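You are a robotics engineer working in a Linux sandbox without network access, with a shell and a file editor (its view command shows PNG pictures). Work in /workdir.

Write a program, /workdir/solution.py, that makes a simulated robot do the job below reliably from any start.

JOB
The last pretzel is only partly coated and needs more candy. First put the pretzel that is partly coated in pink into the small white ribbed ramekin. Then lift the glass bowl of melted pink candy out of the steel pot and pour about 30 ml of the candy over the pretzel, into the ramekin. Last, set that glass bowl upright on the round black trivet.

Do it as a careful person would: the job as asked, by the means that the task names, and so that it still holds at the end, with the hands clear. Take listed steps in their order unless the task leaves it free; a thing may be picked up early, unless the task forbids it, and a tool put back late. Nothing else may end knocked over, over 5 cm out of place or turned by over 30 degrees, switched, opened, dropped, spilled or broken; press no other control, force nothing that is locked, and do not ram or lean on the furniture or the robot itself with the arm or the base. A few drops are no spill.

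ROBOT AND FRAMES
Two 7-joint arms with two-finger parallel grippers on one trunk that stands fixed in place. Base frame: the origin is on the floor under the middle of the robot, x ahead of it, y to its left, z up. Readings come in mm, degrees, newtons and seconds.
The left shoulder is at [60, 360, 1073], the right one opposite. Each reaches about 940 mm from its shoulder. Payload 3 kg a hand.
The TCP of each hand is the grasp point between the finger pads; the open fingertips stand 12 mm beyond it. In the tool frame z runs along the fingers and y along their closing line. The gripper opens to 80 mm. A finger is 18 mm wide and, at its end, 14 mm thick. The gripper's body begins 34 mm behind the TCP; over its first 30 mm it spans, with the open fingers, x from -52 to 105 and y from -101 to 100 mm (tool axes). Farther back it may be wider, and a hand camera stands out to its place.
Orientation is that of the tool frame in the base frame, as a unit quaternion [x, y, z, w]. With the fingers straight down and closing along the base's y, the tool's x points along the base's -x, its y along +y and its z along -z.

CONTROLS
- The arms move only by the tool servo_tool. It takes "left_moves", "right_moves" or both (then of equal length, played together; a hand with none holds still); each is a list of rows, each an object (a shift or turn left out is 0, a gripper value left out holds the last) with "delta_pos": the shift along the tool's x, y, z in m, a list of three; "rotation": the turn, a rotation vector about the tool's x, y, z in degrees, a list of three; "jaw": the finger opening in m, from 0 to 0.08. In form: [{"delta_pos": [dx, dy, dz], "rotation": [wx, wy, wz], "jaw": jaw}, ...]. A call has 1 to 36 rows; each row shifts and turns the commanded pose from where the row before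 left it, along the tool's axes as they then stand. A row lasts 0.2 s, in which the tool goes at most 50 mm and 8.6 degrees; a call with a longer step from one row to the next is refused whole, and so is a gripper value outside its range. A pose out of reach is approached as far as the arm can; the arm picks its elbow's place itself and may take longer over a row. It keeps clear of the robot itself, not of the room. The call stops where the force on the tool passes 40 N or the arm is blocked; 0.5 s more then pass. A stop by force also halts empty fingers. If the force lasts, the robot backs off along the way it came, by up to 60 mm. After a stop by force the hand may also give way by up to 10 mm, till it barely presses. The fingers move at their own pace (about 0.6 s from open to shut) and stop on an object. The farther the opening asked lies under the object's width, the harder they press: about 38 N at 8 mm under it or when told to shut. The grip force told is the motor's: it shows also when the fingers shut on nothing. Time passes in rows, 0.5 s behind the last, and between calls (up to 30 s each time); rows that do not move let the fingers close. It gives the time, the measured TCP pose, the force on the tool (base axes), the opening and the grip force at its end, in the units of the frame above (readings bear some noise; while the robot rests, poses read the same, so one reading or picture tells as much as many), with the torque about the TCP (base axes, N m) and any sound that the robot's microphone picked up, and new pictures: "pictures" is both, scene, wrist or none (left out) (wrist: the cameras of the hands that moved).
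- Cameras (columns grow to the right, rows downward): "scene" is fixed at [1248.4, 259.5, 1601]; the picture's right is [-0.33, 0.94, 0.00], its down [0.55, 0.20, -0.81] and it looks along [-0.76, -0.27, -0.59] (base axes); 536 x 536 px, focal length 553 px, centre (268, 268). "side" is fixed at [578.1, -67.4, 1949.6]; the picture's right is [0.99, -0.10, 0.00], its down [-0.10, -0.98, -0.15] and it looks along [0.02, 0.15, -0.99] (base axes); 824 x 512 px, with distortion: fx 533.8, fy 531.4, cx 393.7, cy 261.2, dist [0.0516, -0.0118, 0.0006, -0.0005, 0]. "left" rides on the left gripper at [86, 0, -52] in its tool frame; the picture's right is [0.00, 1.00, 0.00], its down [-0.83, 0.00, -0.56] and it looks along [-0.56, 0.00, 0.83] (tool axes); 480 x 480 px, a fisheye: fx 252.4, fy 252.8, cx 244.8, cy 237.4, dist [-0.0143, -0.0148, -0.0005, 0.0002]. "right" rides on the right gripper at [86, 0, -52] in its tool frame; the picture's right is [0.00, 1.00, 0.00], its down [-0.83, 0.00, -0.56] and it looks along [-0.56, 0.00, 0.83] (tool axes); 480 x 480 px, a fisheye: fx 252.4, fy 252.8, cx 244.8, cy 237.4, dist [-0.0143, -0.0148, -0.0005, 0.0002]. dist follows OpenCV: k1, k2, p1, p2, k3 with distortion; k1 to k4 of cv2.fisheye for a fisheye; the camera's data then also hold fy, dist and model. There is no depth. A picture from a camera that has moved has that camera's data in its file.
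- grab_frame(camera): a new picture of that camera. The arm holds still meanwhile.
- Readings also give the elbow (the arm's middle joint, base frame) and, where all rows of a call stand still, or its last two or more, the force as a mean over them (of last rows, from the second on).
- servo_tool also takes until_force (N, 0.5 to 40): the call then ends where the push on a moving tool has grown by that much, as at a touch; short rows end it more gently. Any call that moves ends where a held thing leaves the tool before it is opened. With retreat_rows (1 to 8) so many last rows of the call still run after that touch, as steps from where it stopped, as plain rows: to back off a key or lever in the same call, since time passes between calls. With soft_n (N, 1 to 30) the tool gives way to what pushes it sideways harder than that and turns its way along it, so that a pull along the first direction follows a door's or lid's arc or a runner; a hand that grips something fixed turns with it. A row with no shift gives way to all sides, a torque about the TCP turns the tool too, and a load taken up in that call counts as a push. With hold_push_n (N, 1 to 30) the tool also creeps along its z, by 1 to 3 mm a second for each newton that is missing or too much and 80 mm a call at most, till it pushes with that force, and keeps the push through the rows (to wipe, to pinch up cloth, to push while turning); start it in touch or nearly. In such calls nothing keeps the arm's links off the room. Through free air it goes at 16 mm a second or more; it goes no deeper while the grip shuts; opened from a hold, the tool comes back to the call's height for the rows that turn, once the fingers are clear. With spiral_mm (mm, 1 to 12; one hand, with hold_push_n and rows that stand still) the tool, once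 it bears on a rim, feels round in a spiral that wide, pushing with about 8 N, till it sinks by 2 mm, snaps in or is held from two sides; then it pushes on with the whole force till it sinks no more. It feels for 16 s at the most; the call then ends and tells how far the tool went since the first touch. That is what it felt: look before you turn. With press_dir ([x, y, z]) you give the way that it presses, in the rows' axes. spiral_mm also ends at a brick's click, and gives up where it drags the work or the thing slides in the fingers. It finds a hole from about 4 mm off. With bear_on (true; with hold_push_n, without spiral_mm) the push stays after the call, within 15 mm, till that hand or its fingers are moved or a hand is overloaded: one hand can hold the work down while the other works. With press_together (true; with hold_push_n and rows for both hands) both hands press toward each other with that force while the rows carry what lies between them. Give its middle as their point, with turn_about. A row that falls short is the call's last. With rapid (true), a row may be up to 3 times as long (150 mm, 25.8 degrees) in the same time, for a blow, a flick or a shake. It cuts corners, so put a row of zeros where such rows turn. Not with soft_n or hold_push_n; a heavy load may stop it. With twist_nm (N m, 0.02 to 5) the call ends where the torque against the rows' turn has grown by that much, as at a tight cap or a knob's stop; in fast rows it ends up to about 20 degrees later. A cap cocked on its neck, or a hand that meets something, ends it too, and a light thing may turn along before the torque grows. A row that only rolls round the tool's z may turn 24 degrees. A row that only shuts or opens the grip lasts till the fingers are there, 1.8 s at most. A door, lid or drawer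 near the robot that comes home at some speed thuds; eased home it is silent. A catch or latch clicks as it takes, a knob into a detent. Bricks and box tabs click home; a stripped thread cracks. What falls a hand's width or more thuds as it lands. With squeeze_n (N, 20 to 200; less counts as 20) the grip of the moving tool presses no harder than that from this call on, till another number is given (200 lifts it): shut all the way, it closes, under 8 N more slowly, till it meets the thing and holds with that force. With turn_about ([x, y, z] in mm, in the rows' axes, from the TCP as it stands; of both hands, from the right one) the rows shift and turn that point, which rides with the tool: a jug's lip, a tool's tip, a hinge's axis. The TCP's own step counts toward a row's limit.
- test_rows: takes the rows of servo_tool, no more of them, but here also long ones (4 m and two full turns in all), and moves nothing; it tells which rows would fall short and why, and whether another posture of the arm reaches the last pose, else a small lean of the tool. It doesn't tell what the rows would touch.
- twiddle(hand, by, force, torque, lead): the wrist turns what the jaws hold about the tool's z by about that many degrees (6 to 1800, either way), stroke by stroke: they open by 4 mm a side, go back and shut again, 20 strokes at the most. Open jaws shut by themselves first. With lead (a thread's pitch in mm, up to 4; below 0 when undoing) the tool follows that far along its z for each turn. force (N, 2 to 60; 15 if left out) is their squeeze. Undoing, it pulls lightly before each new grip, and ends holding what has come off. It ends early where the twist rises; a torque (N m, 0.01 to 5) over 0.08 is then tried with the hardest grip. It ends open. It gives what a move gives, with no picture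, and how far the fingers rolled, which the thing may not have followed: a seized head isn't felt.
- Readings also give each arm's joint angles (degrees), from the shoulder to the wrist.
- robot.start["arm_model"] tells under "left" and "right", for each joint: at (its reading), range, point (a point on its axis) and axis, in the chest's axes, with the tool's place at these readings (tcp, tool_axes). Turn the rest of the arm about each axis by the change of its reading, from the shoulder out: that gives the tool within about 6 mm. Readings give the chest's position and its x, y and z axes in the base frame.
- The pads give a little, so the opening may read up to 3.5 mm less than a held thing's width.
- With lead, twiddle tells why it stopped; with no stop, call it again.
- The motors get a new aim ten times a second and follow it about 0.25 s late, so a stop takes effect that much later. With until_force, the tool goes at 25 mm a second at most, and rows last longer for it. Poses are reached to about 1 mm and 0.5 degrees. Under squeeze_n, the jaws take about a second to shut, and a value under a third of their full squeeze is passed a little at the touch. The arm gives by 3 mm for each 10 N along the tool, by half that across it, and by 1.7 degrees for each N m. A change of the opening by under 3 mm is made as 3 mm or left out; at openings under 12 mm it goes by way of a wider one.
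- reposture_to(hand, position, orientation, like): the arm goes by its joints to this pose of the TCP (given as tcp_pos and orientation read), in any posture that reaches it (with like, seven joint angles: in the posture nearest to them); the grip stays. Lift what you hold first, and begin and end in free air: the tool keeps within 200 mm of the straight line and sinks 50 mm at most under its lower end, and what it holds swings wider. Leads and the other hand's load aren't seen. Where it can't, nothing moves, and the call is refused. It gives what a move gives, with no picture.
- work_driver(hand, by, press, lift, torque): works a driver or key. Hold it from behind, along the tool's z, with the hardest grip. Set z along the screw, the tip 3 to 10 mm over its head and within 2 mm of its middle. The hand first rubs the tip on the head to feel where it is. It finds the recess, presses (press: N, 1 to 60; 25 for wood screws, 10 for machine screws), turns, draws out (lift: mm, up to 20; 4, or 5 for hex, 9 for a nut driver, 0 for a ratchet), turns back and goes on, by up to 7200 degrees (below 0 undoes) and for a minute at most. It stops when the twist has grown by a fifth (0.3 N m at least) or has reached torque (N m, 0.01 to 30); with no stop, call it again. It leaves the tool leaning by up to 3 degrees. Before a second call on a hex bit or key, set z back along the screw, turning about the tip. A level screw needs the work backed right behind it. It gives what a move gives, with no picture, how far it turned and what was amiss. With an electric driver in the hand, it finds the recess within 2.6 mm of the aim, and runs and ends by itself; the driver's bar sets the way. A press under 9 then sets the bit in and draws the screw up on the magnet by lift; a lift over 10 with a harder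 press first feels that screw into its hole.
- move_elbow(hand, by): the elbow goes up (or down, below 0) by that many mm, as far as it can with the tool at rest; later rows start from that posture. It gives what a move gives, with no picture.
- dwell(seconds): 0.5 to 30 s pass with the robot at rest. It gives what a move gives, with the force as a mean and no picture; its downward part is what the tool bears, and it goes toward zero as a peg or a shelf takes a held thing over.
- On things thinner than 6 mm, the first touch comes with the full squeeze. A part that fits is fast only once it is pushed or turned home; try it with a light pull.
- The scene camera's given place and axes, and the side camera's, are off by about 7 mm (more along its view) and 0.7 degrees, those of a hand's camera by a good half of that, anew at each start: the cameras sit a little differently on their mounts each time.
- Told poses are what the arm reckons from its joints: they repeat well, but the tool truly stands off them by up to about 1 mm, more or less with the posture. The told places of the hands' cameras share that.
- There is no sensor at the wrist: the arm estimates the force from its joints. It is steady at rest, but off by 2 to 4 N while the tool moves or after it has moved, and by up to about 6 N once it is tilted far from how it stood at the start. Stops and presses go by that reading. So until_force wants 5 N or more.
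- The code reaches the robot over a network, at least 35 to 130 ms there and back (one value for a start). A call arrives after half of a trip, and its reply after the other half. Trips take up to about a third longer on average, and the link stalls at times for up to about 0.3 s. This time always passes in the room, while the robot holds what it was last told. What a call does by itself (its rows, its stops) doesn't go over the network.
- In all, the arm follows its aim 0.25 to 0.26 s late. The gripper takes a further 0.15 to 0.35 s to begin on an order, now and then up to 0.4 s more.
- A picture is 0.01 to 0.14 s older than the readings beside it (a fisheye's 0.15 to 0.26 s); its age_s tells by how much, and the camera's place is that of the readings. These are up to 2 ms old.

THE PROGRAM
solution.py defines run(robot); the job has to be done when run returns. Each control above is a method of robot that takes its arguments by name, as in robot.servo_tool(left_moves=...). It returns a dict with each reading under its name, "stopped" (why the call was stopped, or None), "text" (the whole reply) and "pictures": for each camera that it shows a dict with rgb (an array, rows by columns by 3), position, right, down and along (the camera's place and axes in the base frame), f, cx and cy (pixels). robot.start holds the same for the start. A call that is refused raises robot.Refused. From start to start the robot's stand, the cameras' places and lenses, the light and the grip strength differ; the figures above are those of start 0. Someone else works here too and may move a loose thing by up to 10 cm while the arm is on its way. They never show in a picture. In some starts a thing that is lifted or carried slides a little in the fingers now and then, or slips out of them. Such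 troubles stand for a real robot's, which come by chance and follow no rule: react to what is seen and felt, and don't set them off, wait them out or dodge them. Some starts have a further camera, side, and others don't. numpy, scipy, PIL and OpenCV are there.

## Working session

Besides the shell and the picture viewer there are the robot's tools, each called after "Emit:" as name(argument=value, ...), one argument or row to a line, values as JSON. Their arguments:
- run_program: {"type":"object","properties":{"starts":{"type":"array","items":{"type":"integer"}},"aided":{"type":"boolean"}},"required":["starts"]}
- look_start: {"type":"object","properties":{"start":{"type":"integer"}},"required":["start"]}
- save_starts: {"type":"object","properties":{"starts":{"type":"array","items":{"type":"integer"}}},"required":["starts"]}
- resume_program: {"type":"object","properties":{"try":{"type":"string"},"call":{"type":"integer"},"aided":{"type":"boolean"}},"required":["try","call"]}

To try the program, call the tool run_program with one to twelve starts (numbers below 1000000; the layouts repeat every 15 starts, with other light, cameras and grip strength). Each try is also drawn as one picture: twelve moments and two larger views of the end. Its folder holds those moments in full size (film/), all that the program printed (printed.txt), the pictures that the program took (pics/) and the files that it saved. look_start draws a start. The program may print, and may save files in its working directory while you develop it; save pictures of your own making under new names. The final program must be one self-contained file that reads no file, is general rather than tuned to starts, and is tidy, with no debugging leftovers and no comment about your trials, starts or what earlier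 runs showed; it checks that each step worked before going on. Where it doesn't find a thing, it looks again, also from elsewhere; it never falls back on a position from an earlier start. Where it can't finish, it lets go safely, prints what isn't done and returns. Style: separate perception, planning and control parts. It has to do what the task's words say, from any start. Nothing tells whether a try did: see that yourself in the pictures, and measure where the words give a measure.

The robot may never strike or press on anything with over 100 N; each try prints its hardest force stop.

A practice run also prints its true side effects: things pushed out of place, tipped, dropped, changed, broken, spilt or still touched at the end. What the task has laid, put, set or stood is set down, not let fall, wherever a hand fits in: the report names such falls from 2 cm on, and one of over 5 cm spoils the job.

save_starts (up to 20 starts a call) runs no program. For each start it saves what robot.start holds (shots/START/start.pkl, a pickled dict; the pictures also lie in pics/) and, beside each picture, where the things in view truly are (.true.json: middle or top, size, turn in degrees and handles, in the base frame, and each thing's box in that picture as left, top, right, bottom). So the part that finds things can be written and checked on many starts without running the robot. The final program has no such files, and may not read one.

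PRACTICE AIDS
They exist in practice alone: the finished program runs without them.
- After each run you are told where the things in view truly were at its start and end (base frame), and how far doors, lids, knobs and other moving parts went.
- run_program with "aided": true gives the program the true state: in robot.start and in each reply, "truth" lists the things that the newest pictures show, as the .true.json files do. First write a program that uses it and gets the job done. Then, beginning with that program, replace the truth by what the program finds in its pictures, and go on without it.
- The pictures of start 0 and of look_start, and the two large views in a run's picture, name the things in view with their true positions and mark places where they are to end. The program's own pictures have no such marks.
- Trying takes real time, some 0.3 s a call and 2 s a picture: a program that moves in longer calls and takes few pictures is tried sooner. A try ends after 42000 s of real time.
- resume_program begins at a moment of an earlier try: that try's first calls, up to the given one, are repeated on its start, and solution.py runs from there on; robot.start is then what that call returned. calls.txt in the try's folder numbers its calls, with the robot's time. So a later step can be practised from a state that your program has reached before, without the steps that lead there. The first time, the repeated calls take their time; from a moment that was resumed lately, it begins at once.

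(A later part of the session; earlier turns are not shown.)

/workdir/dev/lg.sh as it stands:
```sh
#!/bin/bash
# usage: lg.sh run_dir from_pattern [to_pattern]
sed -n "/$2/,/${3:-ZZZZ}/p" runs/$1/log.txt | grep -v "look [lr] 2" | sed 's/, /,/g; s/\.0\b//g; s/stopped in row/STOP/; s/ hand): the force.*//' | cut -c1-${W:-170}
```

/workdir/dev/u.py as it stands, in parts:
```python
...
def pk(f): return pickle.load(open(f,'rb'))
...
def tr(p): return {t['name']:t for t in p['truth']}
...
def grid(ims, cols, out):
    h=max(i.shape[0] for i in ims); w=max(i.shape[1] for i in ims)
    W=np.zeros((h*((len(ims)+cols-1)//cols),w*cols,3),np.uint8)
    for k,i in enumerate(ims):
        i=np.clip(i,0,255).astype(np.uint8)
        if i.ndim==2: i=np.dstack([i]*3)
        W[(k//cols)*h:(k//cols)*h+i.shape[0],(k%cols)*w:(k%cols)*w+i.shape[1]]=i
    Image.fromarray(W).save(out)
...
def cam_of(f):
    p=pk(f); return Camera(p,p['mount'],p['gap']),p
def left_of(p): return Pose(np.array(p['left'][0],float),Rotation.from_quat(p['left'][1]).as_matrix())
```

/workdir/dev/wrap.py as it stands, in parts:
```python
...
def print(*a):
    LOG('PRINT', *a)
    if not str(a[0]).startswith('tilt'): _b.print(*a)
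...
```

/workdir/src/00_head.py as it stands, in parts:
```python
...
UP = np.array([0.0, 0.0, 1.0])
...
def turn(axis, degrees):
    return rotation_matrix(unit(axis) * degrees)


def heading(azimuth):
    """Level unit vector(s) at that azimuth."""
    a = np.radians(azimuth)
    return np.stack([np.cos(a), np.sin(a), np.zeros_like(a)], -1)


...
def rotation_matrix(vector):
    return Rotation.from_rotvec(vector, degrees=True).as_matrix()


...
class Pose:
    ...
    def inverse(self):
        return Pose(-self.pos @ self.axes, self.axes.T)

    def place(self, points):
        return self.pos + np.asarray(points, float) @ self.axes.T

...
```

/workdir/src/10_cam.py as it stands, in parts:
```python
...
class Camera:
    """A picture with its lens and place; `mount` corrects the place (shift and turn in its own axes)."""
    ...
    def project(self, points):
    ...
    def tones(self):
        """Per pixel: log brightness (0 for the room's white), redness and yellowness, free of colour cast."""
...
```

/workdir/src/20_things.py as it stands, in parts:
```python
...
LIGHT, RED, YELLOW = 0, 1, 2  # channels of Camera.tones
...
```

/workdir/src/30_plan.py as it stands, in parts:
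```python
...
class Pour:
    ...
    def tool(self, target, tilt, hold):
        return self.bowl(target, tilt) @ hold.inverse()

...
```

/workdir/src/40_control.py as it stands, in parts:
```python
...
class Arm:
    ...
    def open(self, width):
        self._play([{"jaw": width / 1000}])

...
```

Emit:
run_program(
  starts=[24,25,28,30],
  aided=true,
)

```text
start 24: the program ran to its end; ended at 217 s after 112 calls; force stops 0; side effects: none; picture: runs/018_start24/film.png
truly, at the start (base frame, mm): pink dipped pretzel middle [660.0, -209.0, 937.0], turned -90.0 degrees; ramekin middle [750.0, -60.0, 938.0], turned -90.0 degrees; glass dipping bowl middle [690.0, 277.0, 1038.0], turned -90.0 degrees; trivet middle [660.0, -210.0, 924.0], turned -90.0 degrees; steamer insert middle [699.0, 280.0, 1025.0], turned -79.0 degrees; small glass bowl middle [668.0, 105.0, 934.0], turned -90.0 degrees; steel pot middle [698.0, 280.0, 988.0], turned -80.0 degrees; ribbed spoon middle [681.0, 20.0, 923.0], turned -6.0 degrees; parchment sheet middle [741.0, 26.0, 917.0], its own corners [[589.0, 300.0, 915.0], [596.0, -271.0, 926.0], [890.0, -192.0, 945.0], [894.0, 300.0, 915.0]], 99% lying open; parchment box lid middle [883.0, -237.0, 956.0], turned to -0.0 degrees (shut 0.0, open 150.0); parchment paper box middle [883.0, -237.0, 935.0], turned -143.0 degrees; kitchen towel middle [739.0, 395.0, 917.0], its own corners [[573.0, 566.0, 917.0], [619.0, 198.0, 917.0], [903.0, 224.0, 917.0], [865.0, 588.0, 917.0]], 100% lying open
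truly, at the end (base frame, mm): pink dipped pretzel middle [748.0, -63.0, 928.0], turned -88.0 degrees; ramekin middle [750.0, -60.0, 938.0], turned -90.0 degrees; glass dipping bowl middle [661.0, -213.0, 970.0], turned -22.0 degrees; trivet middle [660.0, -210.0, 924.0], turned -90.0 degrees; steamer insert middle [699.0, 280.0, 1025.0], turned -80.0 degrees; steel pot middle [698.0, 279.0, 988.0], turned -80.0 degrees; kitchen towel middle [739.0, 395.0, 917.0], its own corners [[573.0, 566.0, 917.0], [619.0, 198.0, 917.0], [903.0, 224.0, 917.0], [865.0, 588.0, 917.0]], 100% lying open; kitchen scale tare button middle [599.0, -620.0, 934.0], slid to -0.0 (shut 0.0, open 2.0); kitchen scale middle [685.0, -565.0, 924.0], turned -90.0 degrees; small glass bowl middle [668.0, 105.0, 934.0], turned -90.0 degrees
truly, parts that move: parchment box lid turns from 0 (shut) to 150 (open) degrees: -0 at the start, -0 to -0 on the way, -0 at the end; dial turns from 0 (shut) to 355 (open) degrees: 0 at the start, 0 to 0 on the way, 0 at the end; kitchen scale tare button slides from 0 (shut) to 2 (open) mm: -0 at the start, -0 to -0 on the way, -0 at the end
Trying the pretzel again: the right arm was stopped: stopped in row 3 (right hand): the held thing left the tool; the commanded pose is now the measured one.
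Done, with about 0 ml of candy poured.

start 25: the program ran to its end; ended at 189 s after 93 calls; force stops 0; side effects: none; picture: runs/018_start25/film.png
truly, at the start (base frame, mm): pink dipped pretzel middle [560.0, -209.0, 937.0], turned -90.0 degrees; ramekin middle [650.0, -60.0, 938.0], turned -90.0 degrees; glass dipping bowl middle [590.0, 277.0, 1038.0], turned -90.0 degrees; trivet middle [560.0, -210.0, 924.0], turned -90.0 degrees; steamer insert middle [599.0, 280.0, 1025.0], turned -79.0 degrees; small glass bowl middle [568.0, 105.0, 934.0], turned -90.0 degrees; parchment box lid middle [783.0, -237.0, 956.0], turned to -0.0 degrees (shut 0.0, open 150.0); steel pot middle [598.0, 280.0, 988.0], turned -80.0 degrees; parchment paper box middle [783.0, -237.0, 935.0], turned -143.0 degrees; ribbed spoon middle [581.0, 20.0, 923.0], turned -6.0 degrees; kitchen scale middle [585.0, -565.0, 924.0], turned -90.0 degrees; parchment sheet middle [641.0, 26.0, 917.0], its own corners [[489.0, 300.0, 915.0], [496.0, -271.0, 926.0], [789.0, -190.0, 949.0], [794.0, 300.0, 915.0]], 99% lying open; dial middle [820.0, -430.0, 963.0], turned to 0.0 degrees (shut 0.0, open 355.0); kitchen scale tare button middle [499.0, -620.0, 934.0], slid to -0.0 (shut 0.0, open 2.0); kitchen timer middle [820.0, -430.0, 932.0], turned -105.0 degrees
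truly, at the end (base frame, mm): pink dipped pretzel middle [649.0, -58.0, 928.0], turned -86.0 degrees; ramekin middle [649.0, -60.0, 938.0], turned -90.0 degrees; glass dipping bowl middle [561.0, -213.0, 970.0], turned -25.0 degrees; trivet middle [560.0, -210.0, 924.0], turned -90.0 degrees; steamer insert middle [599.0, 280.0, 1025.0], turned -80.0 degrees; steel pot middle [598.0, 279.0, 988.0], turned -80.0 degrees; kitchen towel middle [639.0, 395.0, 917.0], its own corners [[473.0, 566.0, 917.0], [519.0, 198.0, 917.0], [803.0, 224.0, 917.0], [765.0, 588.0, 917.0]], 100% lying open; kitchen scale middle [585.0, -565.0, 924.0], turned -90.0 degrees; kitchen scale tare button middle [499.0, -620.0, 934.0], slid to -0.0 (shut 0.0, open 2.0); small glass bowl middle [568.0, 105.0, 934.0], turned -90.0 degrees; parchment box lid middle [783.0, -237.0, 956.0], turned to -0.0 degrees (shut 0.0, open 150.0); dial middle [820.0, -430.0, 963.0], turned to 0.0 degrees (shut 0.0, open 355.0); parchment paper box middle [783.0, -237.0, 935.0], turned -143.0 degrees; kitchen timer middle [820.0, -430.0, 932.0], turned -105.0 degrees; lid middle [800.0, -575.0, 974.0], turned -87.0 degrees; ribbed spoon middle [581.0, 20.0, 923.0], turned -6.0 degrees
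truly, parts that move: parchment box lid turns from 0 (shut) to 150 (open) degrees: -0 at the start, -0 to -0 on the way, -0 at the end; dial turns from 0 (shut) to 355 (open) degrees: 0 at the start, 0 to 0 on the way, 0 at the end; kitchen scale tare button slides from 0 (shut) to 2 (open) mm: -0 at the start, -0 to -0 on the way, -0 at the end; fourth island drawer slides from 0 (shut) to 420 (open) mm: 0 at the start, 0 to 0 on the way, 0 at the end
Done, with about 0 ml of candy poured.

start 28: the program ran to its end; ended at 186 s after 92 calls; force stops 0; side effects: none; picture: runs/018_start28/film.png
truly, at the start (base frame, mm): pink dipped pretzel middle [610.0, -209.0, 937.0], turned -90.0 degrees; ramekin middle [700.0, -60.0, 938.0], turned -90.0 degrees; glass dipping bowl middle [640.0, 277.0, 1038.0], turned -90.0 degrees; trivet middle [610.0, -210.0, 924.0], turned -90.0 degrees; steamer insert middle [649.0, 280.0, 1025.0], turned -79.0 degrees; steel pot middle [648.0, 280.0, 988.0], turned -80.0 degrees; small glass bowl middle [618.0, 105.0, 934.0], turned -90.0 degrees; parchment box lid middle [833.0, -237.0, 956.0], turned to -0.0 degrees (shut 0.0, open 150.0); kitchen towel middle [689.0, 395.0, 917.0], its own corners [[523.0, 566.0, 917.0], [569.0, 198.0, 917.0], [853.0, 224.0, 917.0], [815.0, 588.0, 917.0]], 100% lying open; kitchen scale middle [635.0, -565.0, 924.0], turned -90.0 degrees; ribbed spoon middle [631.0, 20.0, 923.0], turned -6.0 degrees; parchment paper box middle [833.0, -237.0, 935.0], turned -143.0 degrees; parchment sheet middle [691.0, 26.0, 917.0], its own corners [[539.0, 300.0, 915.0], [546.0, -271.0, 926.0], [840.0, -191.0, 947.0], [844.0, 300.0, 915.0]], 99% lying open; kitchen scale tare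 button middle [549.0, -620.0, 934.0], slid to -0.0 (shut 0.0, open 2.0); dial middle [870.0, -430.0, 963.0], turned to 0.0 degrees (shut 0.0, open 355.0)
truly, at the end (base frame, mm): pink dipped pretzel middle [699.0, -62.0, 928.0], turned -87.0 degrees; ramekin middle [700.0, -60.0, 938.0], turned -90.0 degrees; glass dipping bowl middle [612.0, -215.0, 970.0], turned -25.0 degrees; trivet middle [610.0, -210.0, 924.0], turned -90.0 degrees; steamer insert middle [649.0, 280.0, 1025.0], turned -79.0 degrees; steel pot middle [648.0, 279.0, 988.0], turned -80.0 degrees; kitchen towel middle [689.0, 395.0, 917.0], its own corners [[523.0, 566.0, 917.0], [569.0, 198.0, 917.0], [853.0, 224.0, 917.0], [815.0, 588.0, 917.0]], 100% lying open; kitchen scale middle [635.0, -565.0, 924.0], turned -90.0 degrees; kitchen scale tare button middle [549.0, -620.0, 934.0], slid to -0.0 (shut 0.0, open 2.0); small glass bowl middle [618.0, 104.0, 934.0], turned -90.0 degrees; parchment box lid middle [833.0, -237.0, 956.0], turned to -0.0 degrees (shut 0.0, open 150.0)
truly, parts that move: parchment box lid turns from 0 (shut) to 150 (open) degrees: -0 at the start, -0 to -0 on the way, -0 at the end; kitchen scale tare button slides from 0 (shut) to 2 (open) mm: -0 at the start, -0 to -0 on the way, -0 at the end; dial turns from 0 (shut) to 355 (open) degrees: 0 at the start, 0 to 0 on the way, 0 at the end; third island drawer slides from 0 (shut) to 420 (open) mm: 0 at the start, 0 to 0 on the way, 0 at the end
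Done, with about 0 ml of candy poured.

start 30: the program ran to its end; ended at 193 s after 92 calls; force stops 0; side effects: none; picture: runs/018_start30/film.png
truly, at the start (base frame, mm): pink dipped pretzel middle [660.0, -209.0, 937.0], turned -90.0 degrees; ramekin middle [750.0, -60.0, 938.0], turned -90.0 degrees; glass dipping bowl middle [690.0, 277.0, 1038.0], turned -90.0 degrees; trivet middle [660.0, -210.0, 924.0], turned -90.0 degrees; steamer insert middle [699.0, 280.0, 1025.0], turned -79.0 degrees; steel pot middle [698.0, 280.0, 988.0], turned -80.0 degrees; small glass bowl middle [668.0, 105.0, 934.0], turned -90.0 degrees; ribbed spoon middle [681.0, 20.0, 923.0], turned -6.0 degrees; parchment sheet middle [741.0, 26.0, 917.0], its own corners [[589.0, 300.0, 915.0], [596.0, -271.0, 926.0], [889.0, -190.0, 950.0], [894.0, 300.0, 915.0]], 99% lying open
truly, at the end (base frame, mm): pink dipped pretzel middle [749.0, -61.0, 928.0], turned -88.0 degrees; ramekin middle [750.0, -60.0, 938.0], turned -90.0 degrees; glass dipping bowl middle [660.0, -215.0, 970.0], turned -23.0 degrees; trivet middle [660.0, -210.0, 924.0], turned -90.0 degrees; steamer insert middle [699.0, 280.0, 1025.0], turned -80.0 degrees; steel pot middle [698.0, 279.0, 988.0], turned -80.0 degrees; kitchen towel middle [739.0, 395.0, 917.0], its own corners [[573.0, 566.0, 917.0], [619.0, 198.0, 917.0], [903.0, 224.0, 917.0], [865.0, 588.0, 917.0]], 100% lying open; kitchen scale tare button middle [599.0, -620.0, 934.0], slid to -0.0 (shut 0.0, open 2.0); kitchen scale middle [685.0, -565.0, 924.0], turned -90.0 degrees; small glass bowl middle [668.0, 105.0, 934.0], turned -90.0 degrees
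truly, parts that move: parchment box lid turns from 0 (shut) to 150 (open) degrees: -0 at the start, -0 to -0 on the way, -0 at the end; dial turns from 0 (shut) to 355 (open) degrees: 0 at the start, 0 to 0 on the way, 0 at the end; fourth island drawer slides from 0 (shut) to 420 (open) mm: 0 at the start, 0 to 0 on the way, 0 at the end; third island drawer slides from 0 (shut) to 420 (open) mm: 0 at the start, 0 to 0 on the way, 0 at the end; kitchen scale tare button slides from 0 (shut) to 2 (open) mm: -0 at the start, -0 to -0 on the way, -0 at the end
Done, with about 0 ml of candy poured.
```

```bash
cd /workdir && F='s/ramek \[[^]]*\] y[-0-9]* t[0-9]* //; s/ trive.*//; s/ spare [-0-9]*//'; echo 24; W=220 dev/lg.sh 018_start24 "^22 " "^52 " | sed "$F; s/glass.*//; s/ yaw.* F / F/" | cut -c1-120; for s in 25 28 30; do grep -h "pinch" runs/018_start$s/log.txt | sed 's/.*gap \([0-9.]* [0-9.]*\).*/\1;/' | tr '\n' ' ';  grep -h "lower_pretzel/feel" runs/018_start$s/log.txt | sed 's/.*gap \([0-9.]* [0-9.]*\).*/end \1;/'; done
```

```text
24
22 pick_pretzel/feel_toward r 17 t58.5 [659.4,-208,945.5] F[0.8,-0.2,0.1] gap 58 0.1 STOP 13 (right
23 pick_pretzel/move r 2 t59.4 [659.2,-208,947] F[0.5,0.8,-1.2] gap 58 0 
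24 pick_pretzel/pinch r 1 t60.6 [659.2,-208,947.1] F[0.6,0.7,-1.1] gap 43.2 0.1 
25 pick_pretzel/pinch r 1 t61.8 [659.2,-208,947.1] F[0.3,0.5,-1.3] gap 40 0 
26 pick_pretzel/pinch r 1 t63.1 [659.2,-208,947.1] F[0.4,0.6,-1.2] gap 37.2 0 
27 pick_pretzel/pinch r 1 t64.3 [659.2,-208,947.1] F[0.4,0.4,-1.3] gap 34 0.1 
28 pick_pretzel/pinch r 1 t65.6 [659.2,-208,947] F[0.4,0.6,-1.3] gap 31.2 10.1 
29 rise_to/move r 6 t66.5 [659.3,-207.7,971.3] F[-1,0,-1.8] gap 30.4 0.1 STOP 3 (right hand): the held thing left the to
PRINT Trying the pretzel again: the right arm was stopped: STOP 3 (right hand): the held thing left the tool; the comman
30 rise_to/move r 4 t67.9 [659.2,-208.1,1019.2] F[-0.4,-0.3,-1] gap 30.4 0.1 
31 let_go_of_pretzel/open r 1 t69 [659.2,-208.1,1019.1] F[-0.3,-0.4,-0.8] gap 58.4 0.1 
32 rise_to/move r 2 t70 [659.1,-208.2,1046.6] F[0.1,0.5,-1.3] gap 58.4 0 
33 travel/move r 17 t73.9 [694.4,-58,1076.4] F[1.4,0.4,-0.7] gap 58.4 0 
34 locate/look PIC right pink  [659,-209,937] y-90 t0 
35 put_pretzel_into_ramekin/glance PIC right pink  [659,-209,937] y-90 t0 
36 pick_pretzel/open r 1 t76 [694.4,-57.9,1076.5] F[1.3,0.6,-0.6] gap 58.4 0.1 
37 travel/move r 17 t79.9 [658,-209.4,998.8] F[-0.7,1.2,-1] gap 58.4 0.1 
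38 pick_pretzel/look PIC right pink  [659,-209,937] y-90 t0 
39 pick_pretzel/move r 5 t82.7 [658.8,-207.5,956] F[-0.4,0.6,-0.9] gap 58.4 0.1 
40 pick_pretzel/look PIC right pink  [659,-209,937] y-90 t0 
41 pick_pretzel/feel_toward r 16 t86.8 [658.6,-207.8,945.6] F[1,0.4,-0.7] gap 58.4 0.2 STOP 12 (right
42 pick_pretzel/move r 2 t87.7 [658.7,-207.9,946.8] F[0.4,1,-1.4] gap 58.4 0 
43 pick_pretzel/pinch r 1 t89.1 [658.7,-207.9,946.7] F[0.4,1.2,-1.3] gap 43.4 0.1 
44 pick_pretzel/pinch r 1 t90.3 [658.7,-207.9,946.7] F[0.6,0.8,-1.3] gap 39.4 0.1 
45 pick_pretzel/pinch r 1 t91.6 [658.7,-207.9,946.7] F[0.4,0.9,-1.5] gap 36.4 0 
46 pick_pretzel/pinch r 1 t92.8 [658.7,-207.9,946.7] F[0.4,1,-1.4] gap 33.4 0 
47 pick_pretzel/pinch r 1 t94.1 [658.7,-207.9,946.7] F[0.4,1,-1.2] gap 30.8 1.4 
48 pick_pretzel/pinch r 1 t95 [658.7,-207.9,946.7] F[0.5,0.8,-1.5] gap 28.4 4.9 
49 rise_to/move r 6 t96.8 [659.2,-207.6,1012.1] F[-0.7,-1.9,-1.5] gap 28.4 5.3 
50 lower_pretzel/move r 8 t99 [749.5,-59.5,1011.5] F[-0.2,-0.6,-1.7] gap 28.4 5 
51 lower_pretzel/look PIC right pink  [749,-58,1002] y-90 t0 
52 lower_pretzel/move r 4 t101.5 [750.3,-63.4,985.2] F[-1.3,0.4,-0.4] gap 28.4 5.3 
43.0 0.1; 40.0 0.1; 37.1 0.1; 34.0 0.0; 31.3 2.2; 30.1 9.9; end 29.9 8.9;
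43.0 0.0; 40.0 0.1; 37.0 0.1; 34.0 0.0; 32.0 5.7; end 31.5 3.9;
42.9 0.0; 40.0 0.1; 37.1 0.1; 33.9 0.0; 31.7 4.1; end 31.7 4.5;
```

```bash
cd /workdir && cat > dev/hold.py <<'E'
exec(open('/workdir/dev/u.py').read())
for r in sorted(glob.glob('runs/%s*'%sys.argv[1])):
  s=r[-2:]+': '
  for l in open(r+'/log.txt'):
    if 'grip_bowl/feel' in l or 'grip_bowl/shut' in l: s+='z%s g%s%s; '%(l.split(']')[0].split()[-1],' '.join(l.split('gap ')[1].split()[:2]),' STOP' if 'stopped' in l else '')
  s+='\n   '
  for f in sorted(glob.glob(r+'/k_*_left.pkl')):
    cam,p=cam_of(f)
    if p['hold'] is None: continue
    T=tr(p); hold=Pose(*p['hold']); L=left_of(p)
    true=L.inverse().place(T['glass dipping bowl']['centre']); nom=hold.place([0,0,-38])
    s+='g%.1f t%d/%.0f %s; '%(p['gap'],T['glass dipping bowl']['tilt'],np.degrees(np.arccos((L@hold).axes[2,2])),str((true-nom).round().astype(int).tolist()).replace(' ',''))
  print(s)
E
python3 dev/hold.py 018
```

```text
24: z1062.4 g31.6 0.1; z1048.4 g12.6 0.2; z1048.6 g6.4 34.2; 
   g5.6 t2/1 [0,1,-3]; g5.6 t15/15 [0,1,-3]; g5.6 t30/30 [-1,1,-3]; g5.6 t39/39 [0,1,-3]; g5.6 t1/0 [0,0,-3]; g5.6 t1/0 [0,1,-3]; 
25: z1064.0 g31.5 0.0; z1049.4 g12.6 0.1; z1049.6 g6.5 26.2; 
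   g6.1 t1/1 [0,0,7]; g6.1 t15/15 [0,0,11]; g6.0 t30/30 [-1,0,10]; g5.8 t39/39 [-2,1,8]; g5.8 t0/0 [1,-1,9]; g5.8 t1/0 [0,-1,10]; 
28: z1063.6 g31.5 0.2; z1051.0 g12.5 0.0; z1051.2 g6.5 29.9; 
   g5.5 t1/1 [0,1,0]; g6.2 t13/15 [-1,-1,12]; g6.2 t28/30 [-2,0,12]; g6.2 t37/39 [-3,0,12]; g6.2 t3/0 [-1,0,13]; g6.2 t3/0 [-1,0,13]; 
30: z1064.0 g32.3 0.0; z1050.3 g12.2 0.0; z1050.4 g6.7 21.2; 
   g8.6 t8/1 [0,-2,11]; g9.0 t18/15 [-3,-2,11]; g9.0 t30/30 [-9,-2,7]; g9.0 t37/39 [-15,-2,4]; g9.6 t11/0 [-2,-3,14]; g8.0 t6/0 [-2,-1,8]; 
```

```bash
cd /workdir && cat > dev/slipdata.py <<'E'
exec(open('/workdir/dev/u.py').read())
def slip4(hold, s): return Pose(s[3]*UP, rotation_matrix(s[:3])) @ hold
def dataset(pats=('013','014','018')):
    D=[]
    for r in sorted(sum([glob.glob('/workdir/runs/%s*'%p) for p in pats],[])):
        for f in sorted(glob.glob(r+'/k_*.pkl')):
            p=pk(f)
            if p['hold'] is None or p['truth'] is None: continue
            T=tr(p).get('glass dipping bowl')
            if T is None: continue
            L=left_of(p); hold=Pose(*p['hold']); side=f.split('_')[-1][:-4]
            B=L@hold; tilt=np.degrees(np.arccos(B.axes[2,2]))
            if T['centre'][1]>200 and T['centre'][2]<1100: continue
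            if side=='right' and (tilt<12 or T['centre'][1]>150): continue
            def res(s):
                B=L@slip4(hold,s)
                return np.r_[(B.place([0,0,-38])-T['centre'])/0.8,(np.degrees(np.arccos(min(B.axes[2,2],1-1e-9)))-T['tilt'])/0.6,s[1]/2.0,s[0]/10,s[3]/10]
            s=least_squares(res,np.array([1,0.1,0,0.])).x
            D.append(dict(name=f[14:-4],side=side,cam=Camera(p,p['mount'],p['gap']),L=L,hold=hold,true=s,tilt=tilt,gap=p['gap'],centre=np.array(T['centre'],float),t=p['t'],run=r))
    return D
E
cat > /tmp/a.py <<'E'
exec(open('/workdir/dev/slipdata.py').read())
D=dataset(); print(len(D))
def scan(side,span,rs,zs,way,w,sel=lambda d:True):
    S=np.zeros((len(zs),len(rs))); n=0
    for d in D:
        if d['side']!=side or not sel(d): continue
        cam=d['cam']; B=d['L']@slip4(d['hold'],d['true']); red=cv2.GaussianBlur(np.clip(cam.tones[...,RED],0.03,0.22),(0,0),w/2)
        h=heading(np.linspace(*span,24)); P=rs[None,:,None,None]*h[None,None]+zs[:,None,None,None]*UP
        px=cam.project(B.place(P)); tg=cam.project(B.place(P@turn(UP,1)))-px; nm=tg[...,::-1]*[1,-1]/np.linalg.norm(tg,axis=-1,keepdims=True)
        toward=cam.project(B.place(P+way(P)))-px; nm*=np.sign((nm*toward).sum(-1))[...,None]
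        g=lambda im,q:cv2.remap(im,q.reshape(-1,24,2).astype(np.float32),None,1).reshape(len(zs),len(rs),24)
        S+=((g(red,px+w*nm)-g(red,px-w*nm))*g(cam.free,px)).mean(-1)/0.19; n+=1
    S/=n; i,j=np.unravel_index(S.argmax(),S.shape); print(side,span,n,'best r %.1f z %.1f score %.2f'%(rs[j],zs[i],S.max()))
    return cv2.resize(np.clip(S[::-1]/S.max(),0,1)*255,(200,200),interpolation=0)
rs=np.arange(56,80,.5)
ims=[scan('left',(-35,-100),rs,np.arange(-12,12,.5),lambda P:UP,4),
     scan('left',(-35,-100),rs,np.arange(-20,4,.5),lambda P:-UP,4),
     scan('left',(-10,-60),rs-6,np.arange(-82,-58,.5),lambda P:UP,4),
     scan('left',(-60,-120),rs-6,np.arange(-82,-58,.5),lambda P:UP,4),
     scan('right',(60,150),rs,np.arange(-12,12,.5),lambda P:-P*[1,1,0]/60,3),
     scan('left',(-140,-250),rs,np.arange(-36,-12,.5),lambda P:-UP,4),
     scan('right',(170,260),rs,np.arange(-36,-12,.5),lambda P:-UP,3),
     scan('right',(0,50),rs,np.arange(-36,-12,.5),lambda P:-UP,3)]
grid(ims,8,'v/a.png')
for d in D:
    if d['side']=='left' and ('018' in d['name'] and d['name'][9:11]!='24'): print(d['name'][9:17],d['true'].round(1),end='; ')
E
python3 /tmp/a.py
```

```text
117
left (-35, -100) 85 best r 63.0 z -5.5 score 0.39
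left (-35, -100) 85 best r 70.0 z -9.0 score 0.23
left (-10, -60) 85 best r 64.0 z -68.0 score 0.57
left (-60, -120) 85 best r 57.0 z -82.0 score 0.22
right (60, 150) 32 best r 67.5 z -4.5 score 0.49
left (-140, -250) 85 best r 56.0 z -24.0 score 0.45
right (170, 260) 32 best r 67.0 z -33.0 score 0.41
right (0, 50) 32 best r 65.0 z -21.5 score 0.53
25/k_057 [ 1.6 -0.   0.3  4.8]; 25/k_063 [ 1.8 -0.2  0.1  9.2]; 25/k_066 [ 1.  -0.3  0.6  8.6]; 25/k_070 [-1.3 -0.4  1.6  9.8]; 25/k_079 [ 0.5  0.1 -0.6  8.5]; 25/k_082 [ 1.1 -0.  -0.3  8.2]; 28/k_056 [-0.6  0.1 -0.   0.9]; 28/k_062 [ 2.3 -2.3  0.4  9.4]; 28/k_065 [ 1.2 -2.   1.5 10.2]; 28/k_069 [ 0.9 -2.1  1.6 10.7]; 28/k_078 [ 2.8 -0.   0.9  9.4]; 28/k_081 [-2.7  0.1  0.9 15.8]; 30/k_056 [ 8.2  0.5 -0.1  1.5]; 30/k_062 [6.6 1.  2.8 3.8]; 30/k_065 [ 3.6 -1.3  7.9  3.3]; 30/k_069 [ 2.  -3.3 12.7  1.7]; 30/k_078 [10.7  0.1  1.9  1.9]; 30/k_081 [5.9 0.2 2.  1.4]; 
```

View /workdir/v/a.png

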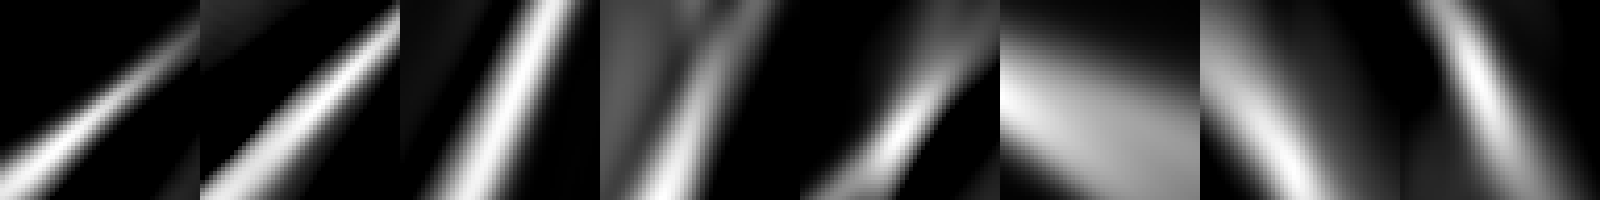

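```bash
cd /workdir && cat > src/24_held.py <<'E'
# ======================================================================================
# Perception: the bowl in the hand
# ======================================================================================


@dataclass(frozen=True)
class Border:
    """An arc on the bowl at which a camera sees the pink end.

    The bowl's frame lies in the middle of its rim, with x toward the grip, y toward the spout and z up.
    """
    radius: float
    z: float
    azimuths: tuple
    pink_side: tuple  # outward, upward


HOLDER_SEES = [Border(65.0, -3.5, (-35, -100), (0, 1)),  # top of the near rim
               Border(70.0, -9.0, (-35, -100), (0, -1)),  # its underside
               Border(64.0, -68.0, (-10, -60), (0, 1))]  # the foot
WATCHER_SEES = [Border(67.5, -4.5, (60, 150), (-1, 0))]  # the rim at the spout


def slipped(hold, slip):
    """The hold after the bowl has dipped and twisted between the pads (degrees) and slid along the fingers (mm)."""
    return Pose(slip[2] * UP, rotation_matrix([slip[0], 0.0, slip[1]])) @ hold


def _border_contrast(camera, border, tool, hold, slips, width):
    """For each slip, how clearly the picture shows the border where that slip puts it (0 to 1)."""
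    ways = heading(np.linspace(*border.azimuths, 24))
    points = border.radius * ways + border.z * UP
    here, along, pinkward = (camera.project((tool @ hold).place(p)) for p in (
        points, points @ turn(UP, 1), points + border.pink_side[0] * ways + border.pink_side[1] * UP))
    across = (along - here)[:, ::-1] * [1, -1]
    across *= (np.sign((across * (pinkward - here)).sum(1)) * width / np.linalg.norm(across, axis=1))[:, None]
    turns = rotation_matrix(slips[:, [0, 2, 1]] * [1, 0, 1])
    pixels = camera.project(tool.place(np.einsum("sij,pj->spi", turns, hold.place(points)) + slips[:, None, 2:] * UP))
    redness = cv2.GaussianBlur(np.clip((camera.tones[..., RED] - 0.03) / 0.19, 0, 1), (0, 0), width / 2)
    inner, outer, free = (cv2.remap(image, (pixels + way * across).astype(np.float32), None, cv2.INTER_LINEAR)
                          for image, way in ((redness, 1), (redness, -1), (camera.free, 0)))
    return ((inner - outer) * free).mean(1)


def measure_slip(tool, hold, holder, watcher=None):
    """How the bowl has slipped from `hold`, as the holding hand's camera and a watching one show it, or None."""
    sights = [(holder, border) for border in HOLDER_SEES] + [(watcher, border) for border in WATCHER_SEES if watcher]
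    slips = np.mgrid[-3:22:1.5, -3:23:1.5, -4:18:1.0].reshape(3, -1).T
    contrast = sum(_border_contrast(camera, border, tool, hold, slips, 5) for camera, border in sights)
    best = (contrast - np.abs(slips) @ [0.01, 0.005 if watcher else 0.03, 0.005]).argmax()
    return slips[best] if contrast[best] > 0.6 else None


E
cat > /tmp/a.py <<'E'
exec(open('/workdir/dev/slipdata.py').read())
D=dataset()
for i,d in enumerate(D):
    if d['side']!='left': continue
    W=[e for e in D if e['side']=='right' and e['run']==d['run'] and e['t']==d['t']]
    for w in [None]+[e['cam'] for e in W[:1]]:
        t0=time.time(); s=measure_slip(d['L'],d['hold'],d['cam'],w); dt=time.time()-t0
        if s is None: print(d['name'][1:17],'None'); continue
        B=d['L']@slipped(d['hold'],s); err=d['L'].axes.T@(B.place([0,0,-38])-d['centre'])
        e=np.linalg.norm(err); d['e' if w is None else 'ew']=e
        if e>4.5 or d['name'][9:11] in ('30',): print(d['name'][1:17],'W' if w else ' ','tilt %.0f'%d['tilt'],'true',d['true'][[0,2,3]].round(),'est',s,'err',err.round())
print(dt,[np.percentile([d[k] for d in D if k in d],[50,90,100]) for k in ('e','ew')])
E
python3 /tmp/a.py
```

```text
13_start20/k_059 W tilt 15 true [-1.  1. -1.] est [3. 6. 0.] err [-6. -2.  6.]
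13_start20/k_062 W tilt 30 true [-3.  1.  1.] est [1.5 7.5 1. ] err [-7. -2.  5.]
13_start20/k_072   tilt 0 true [-1.  1. -2.] est [ 3.  3. -3.] err [-3. -2.  4.]
13_start22/k_051   tilt 0 true [ 0. -0. -0.] est [3. 3. 1.] err [-4. -1.  4.]
13_start22/k_073   tilt 0 true [2. 0. 1.] est [4.5 3.  1. ] err [-3. -1.  3.]
14_start25/k_107   tilt 31 true [3. 3. 4.] est [1.5 0.  1. ] err [ 3.  1. -5.]
14_start30/k_054   tilt 0 true [ 7. -0.  2.] est [9. 0. 0.] err [-1. -2.  0.]
14_start30/k_060   tilt 15 true [6. 2. 3.] est [7.5 0.  1. ] err [ 2. -1. -1.]
14_start30/k_060 W tilt 15 true [6. 2. 3.] est [9.  1.5 2. ] err [ 0. -2.  1.]
14_start30/k_063   tilt 30 true [ 3. 10.  4.] est [ 0.  0. -2.] err [13.  3. -9.]
14_start30/k_063 W tilt 30 true [ 3. 10.  4.] est [7.5 9.  4. ] err [ 3. -2.  5.]
14_start30/k_075   tilt 32 true [ 3. 10.  3.] est [ 1.5  0.  -3. ] err [12.  2. -8.]
14_start30/k_083   tilt 0 true [10.  1.  2.] est [12.  0.  0.] err [ 2. -2. -0.]
14_start30/k_086   tilt 0 true [6. 1. 2.] est [7.5 0.  1. ] err [ 1. -2.  1.]
18_start24/k_076   tilt 1 true [-1. -0. -2.] est [3.  4.5 1. ] err [-5. -3.  7.]
18_start24/k_085   tilt 30 true [-2.  0. -0.] est [-1.5  4.5  3. ] err [-5. -0.  4.]
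18_start24/k_089   tilt 39 true [-3.  0.  0.] est [0.  4.5 2. ] err [-5. -1.  5.]
18_start24/k_098   tilt 0 true [-1. -0. -2.] est [3. 3. 0.] err [-4. -2.  6.]
18_start24/k_101   tilt 0 true [-1.  0. -2.] est [3. 3. 0.] err [-3. -2.  6.]
18_start30/k_056   tilt 1 true [ 8. -0.  2.] est [10.5  1.5  0. ] err [-2. -3.  1.]
18_start30/k_062   tilt 15 true [7. 3. 4.] est [12.  0. -2.] err [ 3. -3.  0.]
18_start30/k_062 W tilt 15 true [7. 3. 4.] est [12.  0. -2.] err [ 3. -3.  0.]
18_start30/k_065   tilt 30 true [4. 8. 3.] est [0.  4.5 2. ] err [ 4.  2. -5.]
18_start30/k_065 W tilt 30 true [4. 8. 3.] est [15.  9.  0.] err [-0. -6.  9.]
18_start30/k_069   tilt 39 true [ 2. 13.  2.] est [-3.  0. -2.] err [15.  3. -9.]
18_start30/k_069 W tilt 39 true [ 2. 13.  2.] est [ 4.5 10.5  3. ] err [ 4. -0.  5.]
18_start30/k_078   tilt 0 true [11.  2.  2.] est [15.  3.  0.] err [-1. -4.  3.]
18_start30/k_081   tilt 0 true [6. 2. 1.] est [9.  1.5 0. ] err [ 1. -2.  2.]
0.1482083797454834 [array([ 2.37,  6.02, 18.18]), array([ 1.8 ,  6.38, 10.56])]
```

```bash
cd /workdir && cat > /tmp/b.py <<'E'
exec(open('/workdir/dev/slipdata.py').read())
D=dataset(); Ls=[d for d in D if d['side']=='left' and d['name'][:17]!='014_start25/k_107' ]
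slips=np.mgrid[-3:22:1.5,-3:23:1.5,-5:18:1.0].reshape(3,-1).T
opts={0:[Border(r,z,(-35,-100),(0,1)) for r,z in ((65,-3.5),(65,-2.5),(65,-4.5),(67,-2),(63,-5),(63,-4))],
      1:[Border(r,z,(-35,-100),(0,-1)) for r,z in ((70,-9),(70,-8),(70,-10),(74,-6),(66,-11))],
      2:[Border(r,z,(-10,-60),(0,1)) for r,z in ((64,-68),(63,-68),(65,-68),(62,-73),(66,-63))],
      3:[Border(r,z,(60,150),(-1,0)) for r,z in ((67.5,-4.5),(67.5,-6),(67.5,-3),(65,-7),(69,-3))]}
for d in Ls:
    W=[e for e in D if e['side']=='right' and e['run']==d['run'] and e['t']==d['t']]
    d['C']={(k,i):(_border_contrast(d['cam'] if k<3 else W[0]['cam'],b,d['L'],d['hold'],slips,5) if (k<3 or W) else 0*slips[:,0]).astype(np.float32) for k in opts for i,b in enumerate(opts[k])}
    d['w']=bool(W)
    R=rotation_matrix(slips[:,[0,2,1]]*[1,0,1]); cen=R@d['hold'].place([0,0,-38])+slips[:,2:]*UP
    d['E']=np.linalg.norm(d['L'].place(cen)-d['centre'],axis=1)
    d['E0']=np.linalg.norm((d['L']@d['hold']).place([0,0,-38])-d['centre'])
pickle.dump((slips,[{k:d[k] for k in ('name','C','w','E','E0','gap','tilt','true')} for d in Ls]),open('/tmp/sl.pkl','wb'))
E
python3 /tmp/b.py; cat > /tmp/c.py <<'E'
exec(open('/workdir/dev/u.py').read())
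import itertools
slips,Ls=pk('/tmp/sl.pkl')
def run(ix,wg,wd,useW=True,show=False):
    es=[]
    for d in Ls:
        c=sum(d['C'][k,i] for k,i in enumerate(ix) if k<3 or useW)
        rot=3.0*max(d['gap']-5.8,0); a=np.radians(min(2*d['tilt'],80))
        pr=wg*np.linalg.norm(slips[:,:2]-rot*np.array([np.cos(a),np.sin(a)]),axis=1)+wd*np.abs(slips[:,2])
        b=(c-pr).argmax(); es.append(d['E'][b])
        if show and (es[-1]>4.5 or c[b]<0.9): print(d['name'],d['w'],d['gap'],d['true'][[0,2,3]].round(),slips[b],'%.1f c %.2f'%(es[-1],c[b]))
    return np.array(es)
print('nominal',np.percentile([d['E0'] for d in Ls],[50,90,100]))
for useW in (True,False):
  for wg in (0.02,0.05,0.1,1):
    best=min(itertools.product(range(6),range(5),range(5),range(5) if useW else [0]),key=lambda ix:(run(ix,wg,0.005,useW)**2).mean()) if wg in(0.05,) else (0,0,0,0)
    print(useW,wg,best,np.percentile(run(best,wg,0.005,useW),[50,90,100]),np.percentile(run((0,0,0,0),wg,0.005,useW),[50,90,100]))
    if wg==0.05 and not useW: run(best,wg,0.005,useW,True)
E
python3 /tmp/c.py
```

```text
nominal [ 2.94 12.04 16.05]
True 0.02 (0, 0, 0, 0) [2.29 4.99 9.73] [2.29 4.99 9.73]
True 0.05 (2, 1, 4, 0) [1.63 2.95 5.75] [1.9  3.85 5.85]
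True 0.1 (0, 0, 0, 0) [1.74 3.25 5.34] [1.74 3.25 5.34]
True 1 (0, 0, 0, 0) [1.74 3.35 5.58] [1.74 3.35 5.58]
False 0.02 (0, 0, 0, 0) [ 2.81  6.88 20.7 ] [ 2.81  6.88 20.7 ]
False 0.05 (2, 3, 4, 0) [1.88 3.2  5.12] [2.18 4.14 7.23]
014_start25/k_086_left False 4.8 [-0.  2.  1.] [ 0.  0. -4.] 4.7 c 1.67
014_start25/k_095_left True 6.3 [4. 3. 3.] [1.5 1.5 1. ] 5.0 c 1.39
018_start24/k_089_left True 5.6 [-3.  0.  0.] [0. 3. 0.] 4.6 c 1.26
018_start30/k_069_left True 9.0 [ 2. 13.  2.] [ 4.5 10.5  2. ] 5.1 c 0.91
False 0.1 (0, 0, 0, 0) [1.9  3.4  5.58] [1.9  3.4  5.58]
False 1 (0, 0, 0, 0) [1.84 3.45 6.12] [1.84 3.45 6.12]
```

```bash
cd /workdir && cat > solution.py <<'E'
def run(robot):
    out=[]
    for w in (40,36.9,33.8,30.7,0):
        r=robot.servo_tool(right_moves=[{'jaw':w/1000}],squeeze_n=28 if w==0 else 20)
        out.append((w,r['right_finger_gap'],r['right_gripper_force']))
    r=robot.servo_tool(right_moves=[{'delta_pos':[0,0,-0.01]}]*3); out.append((r['right_finger_gap'],r['right_gripper_force']))
    print(out)
E
```

```text
(no output)
```

Emit:
resume_program(
  try="runs/018_start24",
  call=23,
)

```text
start 24: the program ran to its end; ended at 67 s after 6 calls; force stops 0; side effects: dipped broken; dipped is still touched; picture: runs/019_start24/film.png
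truly, at the start (base frame, mm): pink dipped pretzel middle [660.0, -209.0, 937.0], turned -90.0 degrees; ramekin middle [750.0, -60.0, 938.0], turned -90.0 degrees; glass dipping bowl middle [690.0, 277.0, 1038.0], turned -90.0 degrees; trivet middle [660.0, -210.0, 924.0], turned -90.0 degrees; steamer insert middle [699.0, 280.0, 1025.0], turned -79.0 degrees; small glass bowl middle [668.0, 105.0, 934.0], turned -90.0 degrees; steel pot middle [698.0, 280.0, 988.0], turned -80.0 degrees; ribbed spoon middle [681.0, 20.0, 923.0], turned -6.0 degrees; parchment sheet middle [741.0, 26.0, 917.0], its own corners [[589.0, 300.0, 915.0], [596.0, -271.0, 926.0], [890.0, -192.0, 945.0], [894.0, 300.0, 915.0]], 99% lying open; parchment box lid middle [883.0, -237.0, 956.0], turned to -0.0 degrees (shut 0.0, open 150.0); parchment paper box middle [883.0, -237.0, 935.0], turned -143.0 degrees; kitchen towel middle [739.0, 395.0, 917.0], its own corners [[573.0, 566.0, 917.0], [619.0, 198.0, 917.0], [903.0, 224.0, 917.0], [865.0, 588.0, 917.0]], 100% lying open
truly, at the end (base frame, mm): pink dipped pretzel middle [658.0, -209.0, 968.0], turned -90.0 degrees; ramekin middle [750.0, -60.0, 938.0], turned -90.0 degrees; glass dipping bowl middle [690.0, 277.0, 1038.0], turned -90.0 degrees; trivet middle [660.0, -210.0, 924.0], turned -90.0 degrees; steamer insert middle [699.0, 280.0, 1025.0], turned -79.0 degrees; parchment box lid middle [883.0, -237.0, 956.0], turned to -0.0 degrees (shut 0.0, open 150.0); parchment paper box middle [883.0, -237.0, 935.0], turned -143.0 degrees; ribbed spoon middle [681.0, 20.0, 923.0], turned -6.0 degrees; parchment sheet middle [741.0, 26.0, 918.0], its own corners [[589.0, 300.0, 915.0], [596.0, -271.0, 926.0], [888.0, -189.0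, 952.0], [894.0, 300.0, 915.0]], 99% lying open; steel pot middle [698.0, 280.0, 988.0], turned -80.0 degrees; small glass bowl middle [668.0, 104.0, 934.0], turned -90.0 degrees; fourth island drawer middle [783.0, -422.0, 778.0], slid to 0.0 (shut 0.0, open 420.0); dial middle [920.0, -430.0, 963.0], turned to 0.0 degrees (shut 0.0, open 355.0); kitchen timer middle [920.0, -430.0, 932.0], turned -105.0 degrees; kitchen towel middle [739.0, 395.0, 917.0], its own corners [[573.0, 566.0, 917.0], [619.0, 198.0, 917.0], [903.0, 224.0, 917.0], [865.0, 588.0, 917.0]], 100% lying open; kitchen scale middle [685.0, -565.0, 924.0], turned -90.0 degrees
truly, parts that move: parchment box lid turns from 0 (shut) to 150 (open) degrees: -0 at the start, -0 to -0 on the way, -0 at the end; dial turns from 0 (shut) to 355 (open) degrees: 0 at the start, 0 to 0 on the way, 0 at the end; fourth island drawer slides from 0 (shut) to 420 (open) mm: 0 at the start, 0 to 0 on the way, 0 at the end; third island drawer slides from 0 (shut) to 420 (open) mm: 0 at the start, 0 to 0 on the way, 0 at the end
[(40, 40.0, 0.0), (36.9, 37.2, 0.1), (33.8, 34.0, 0.2), (30.7, 31.0, 11.8), (0, 27.2, 24.3), (26.8, 22.7)]
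```

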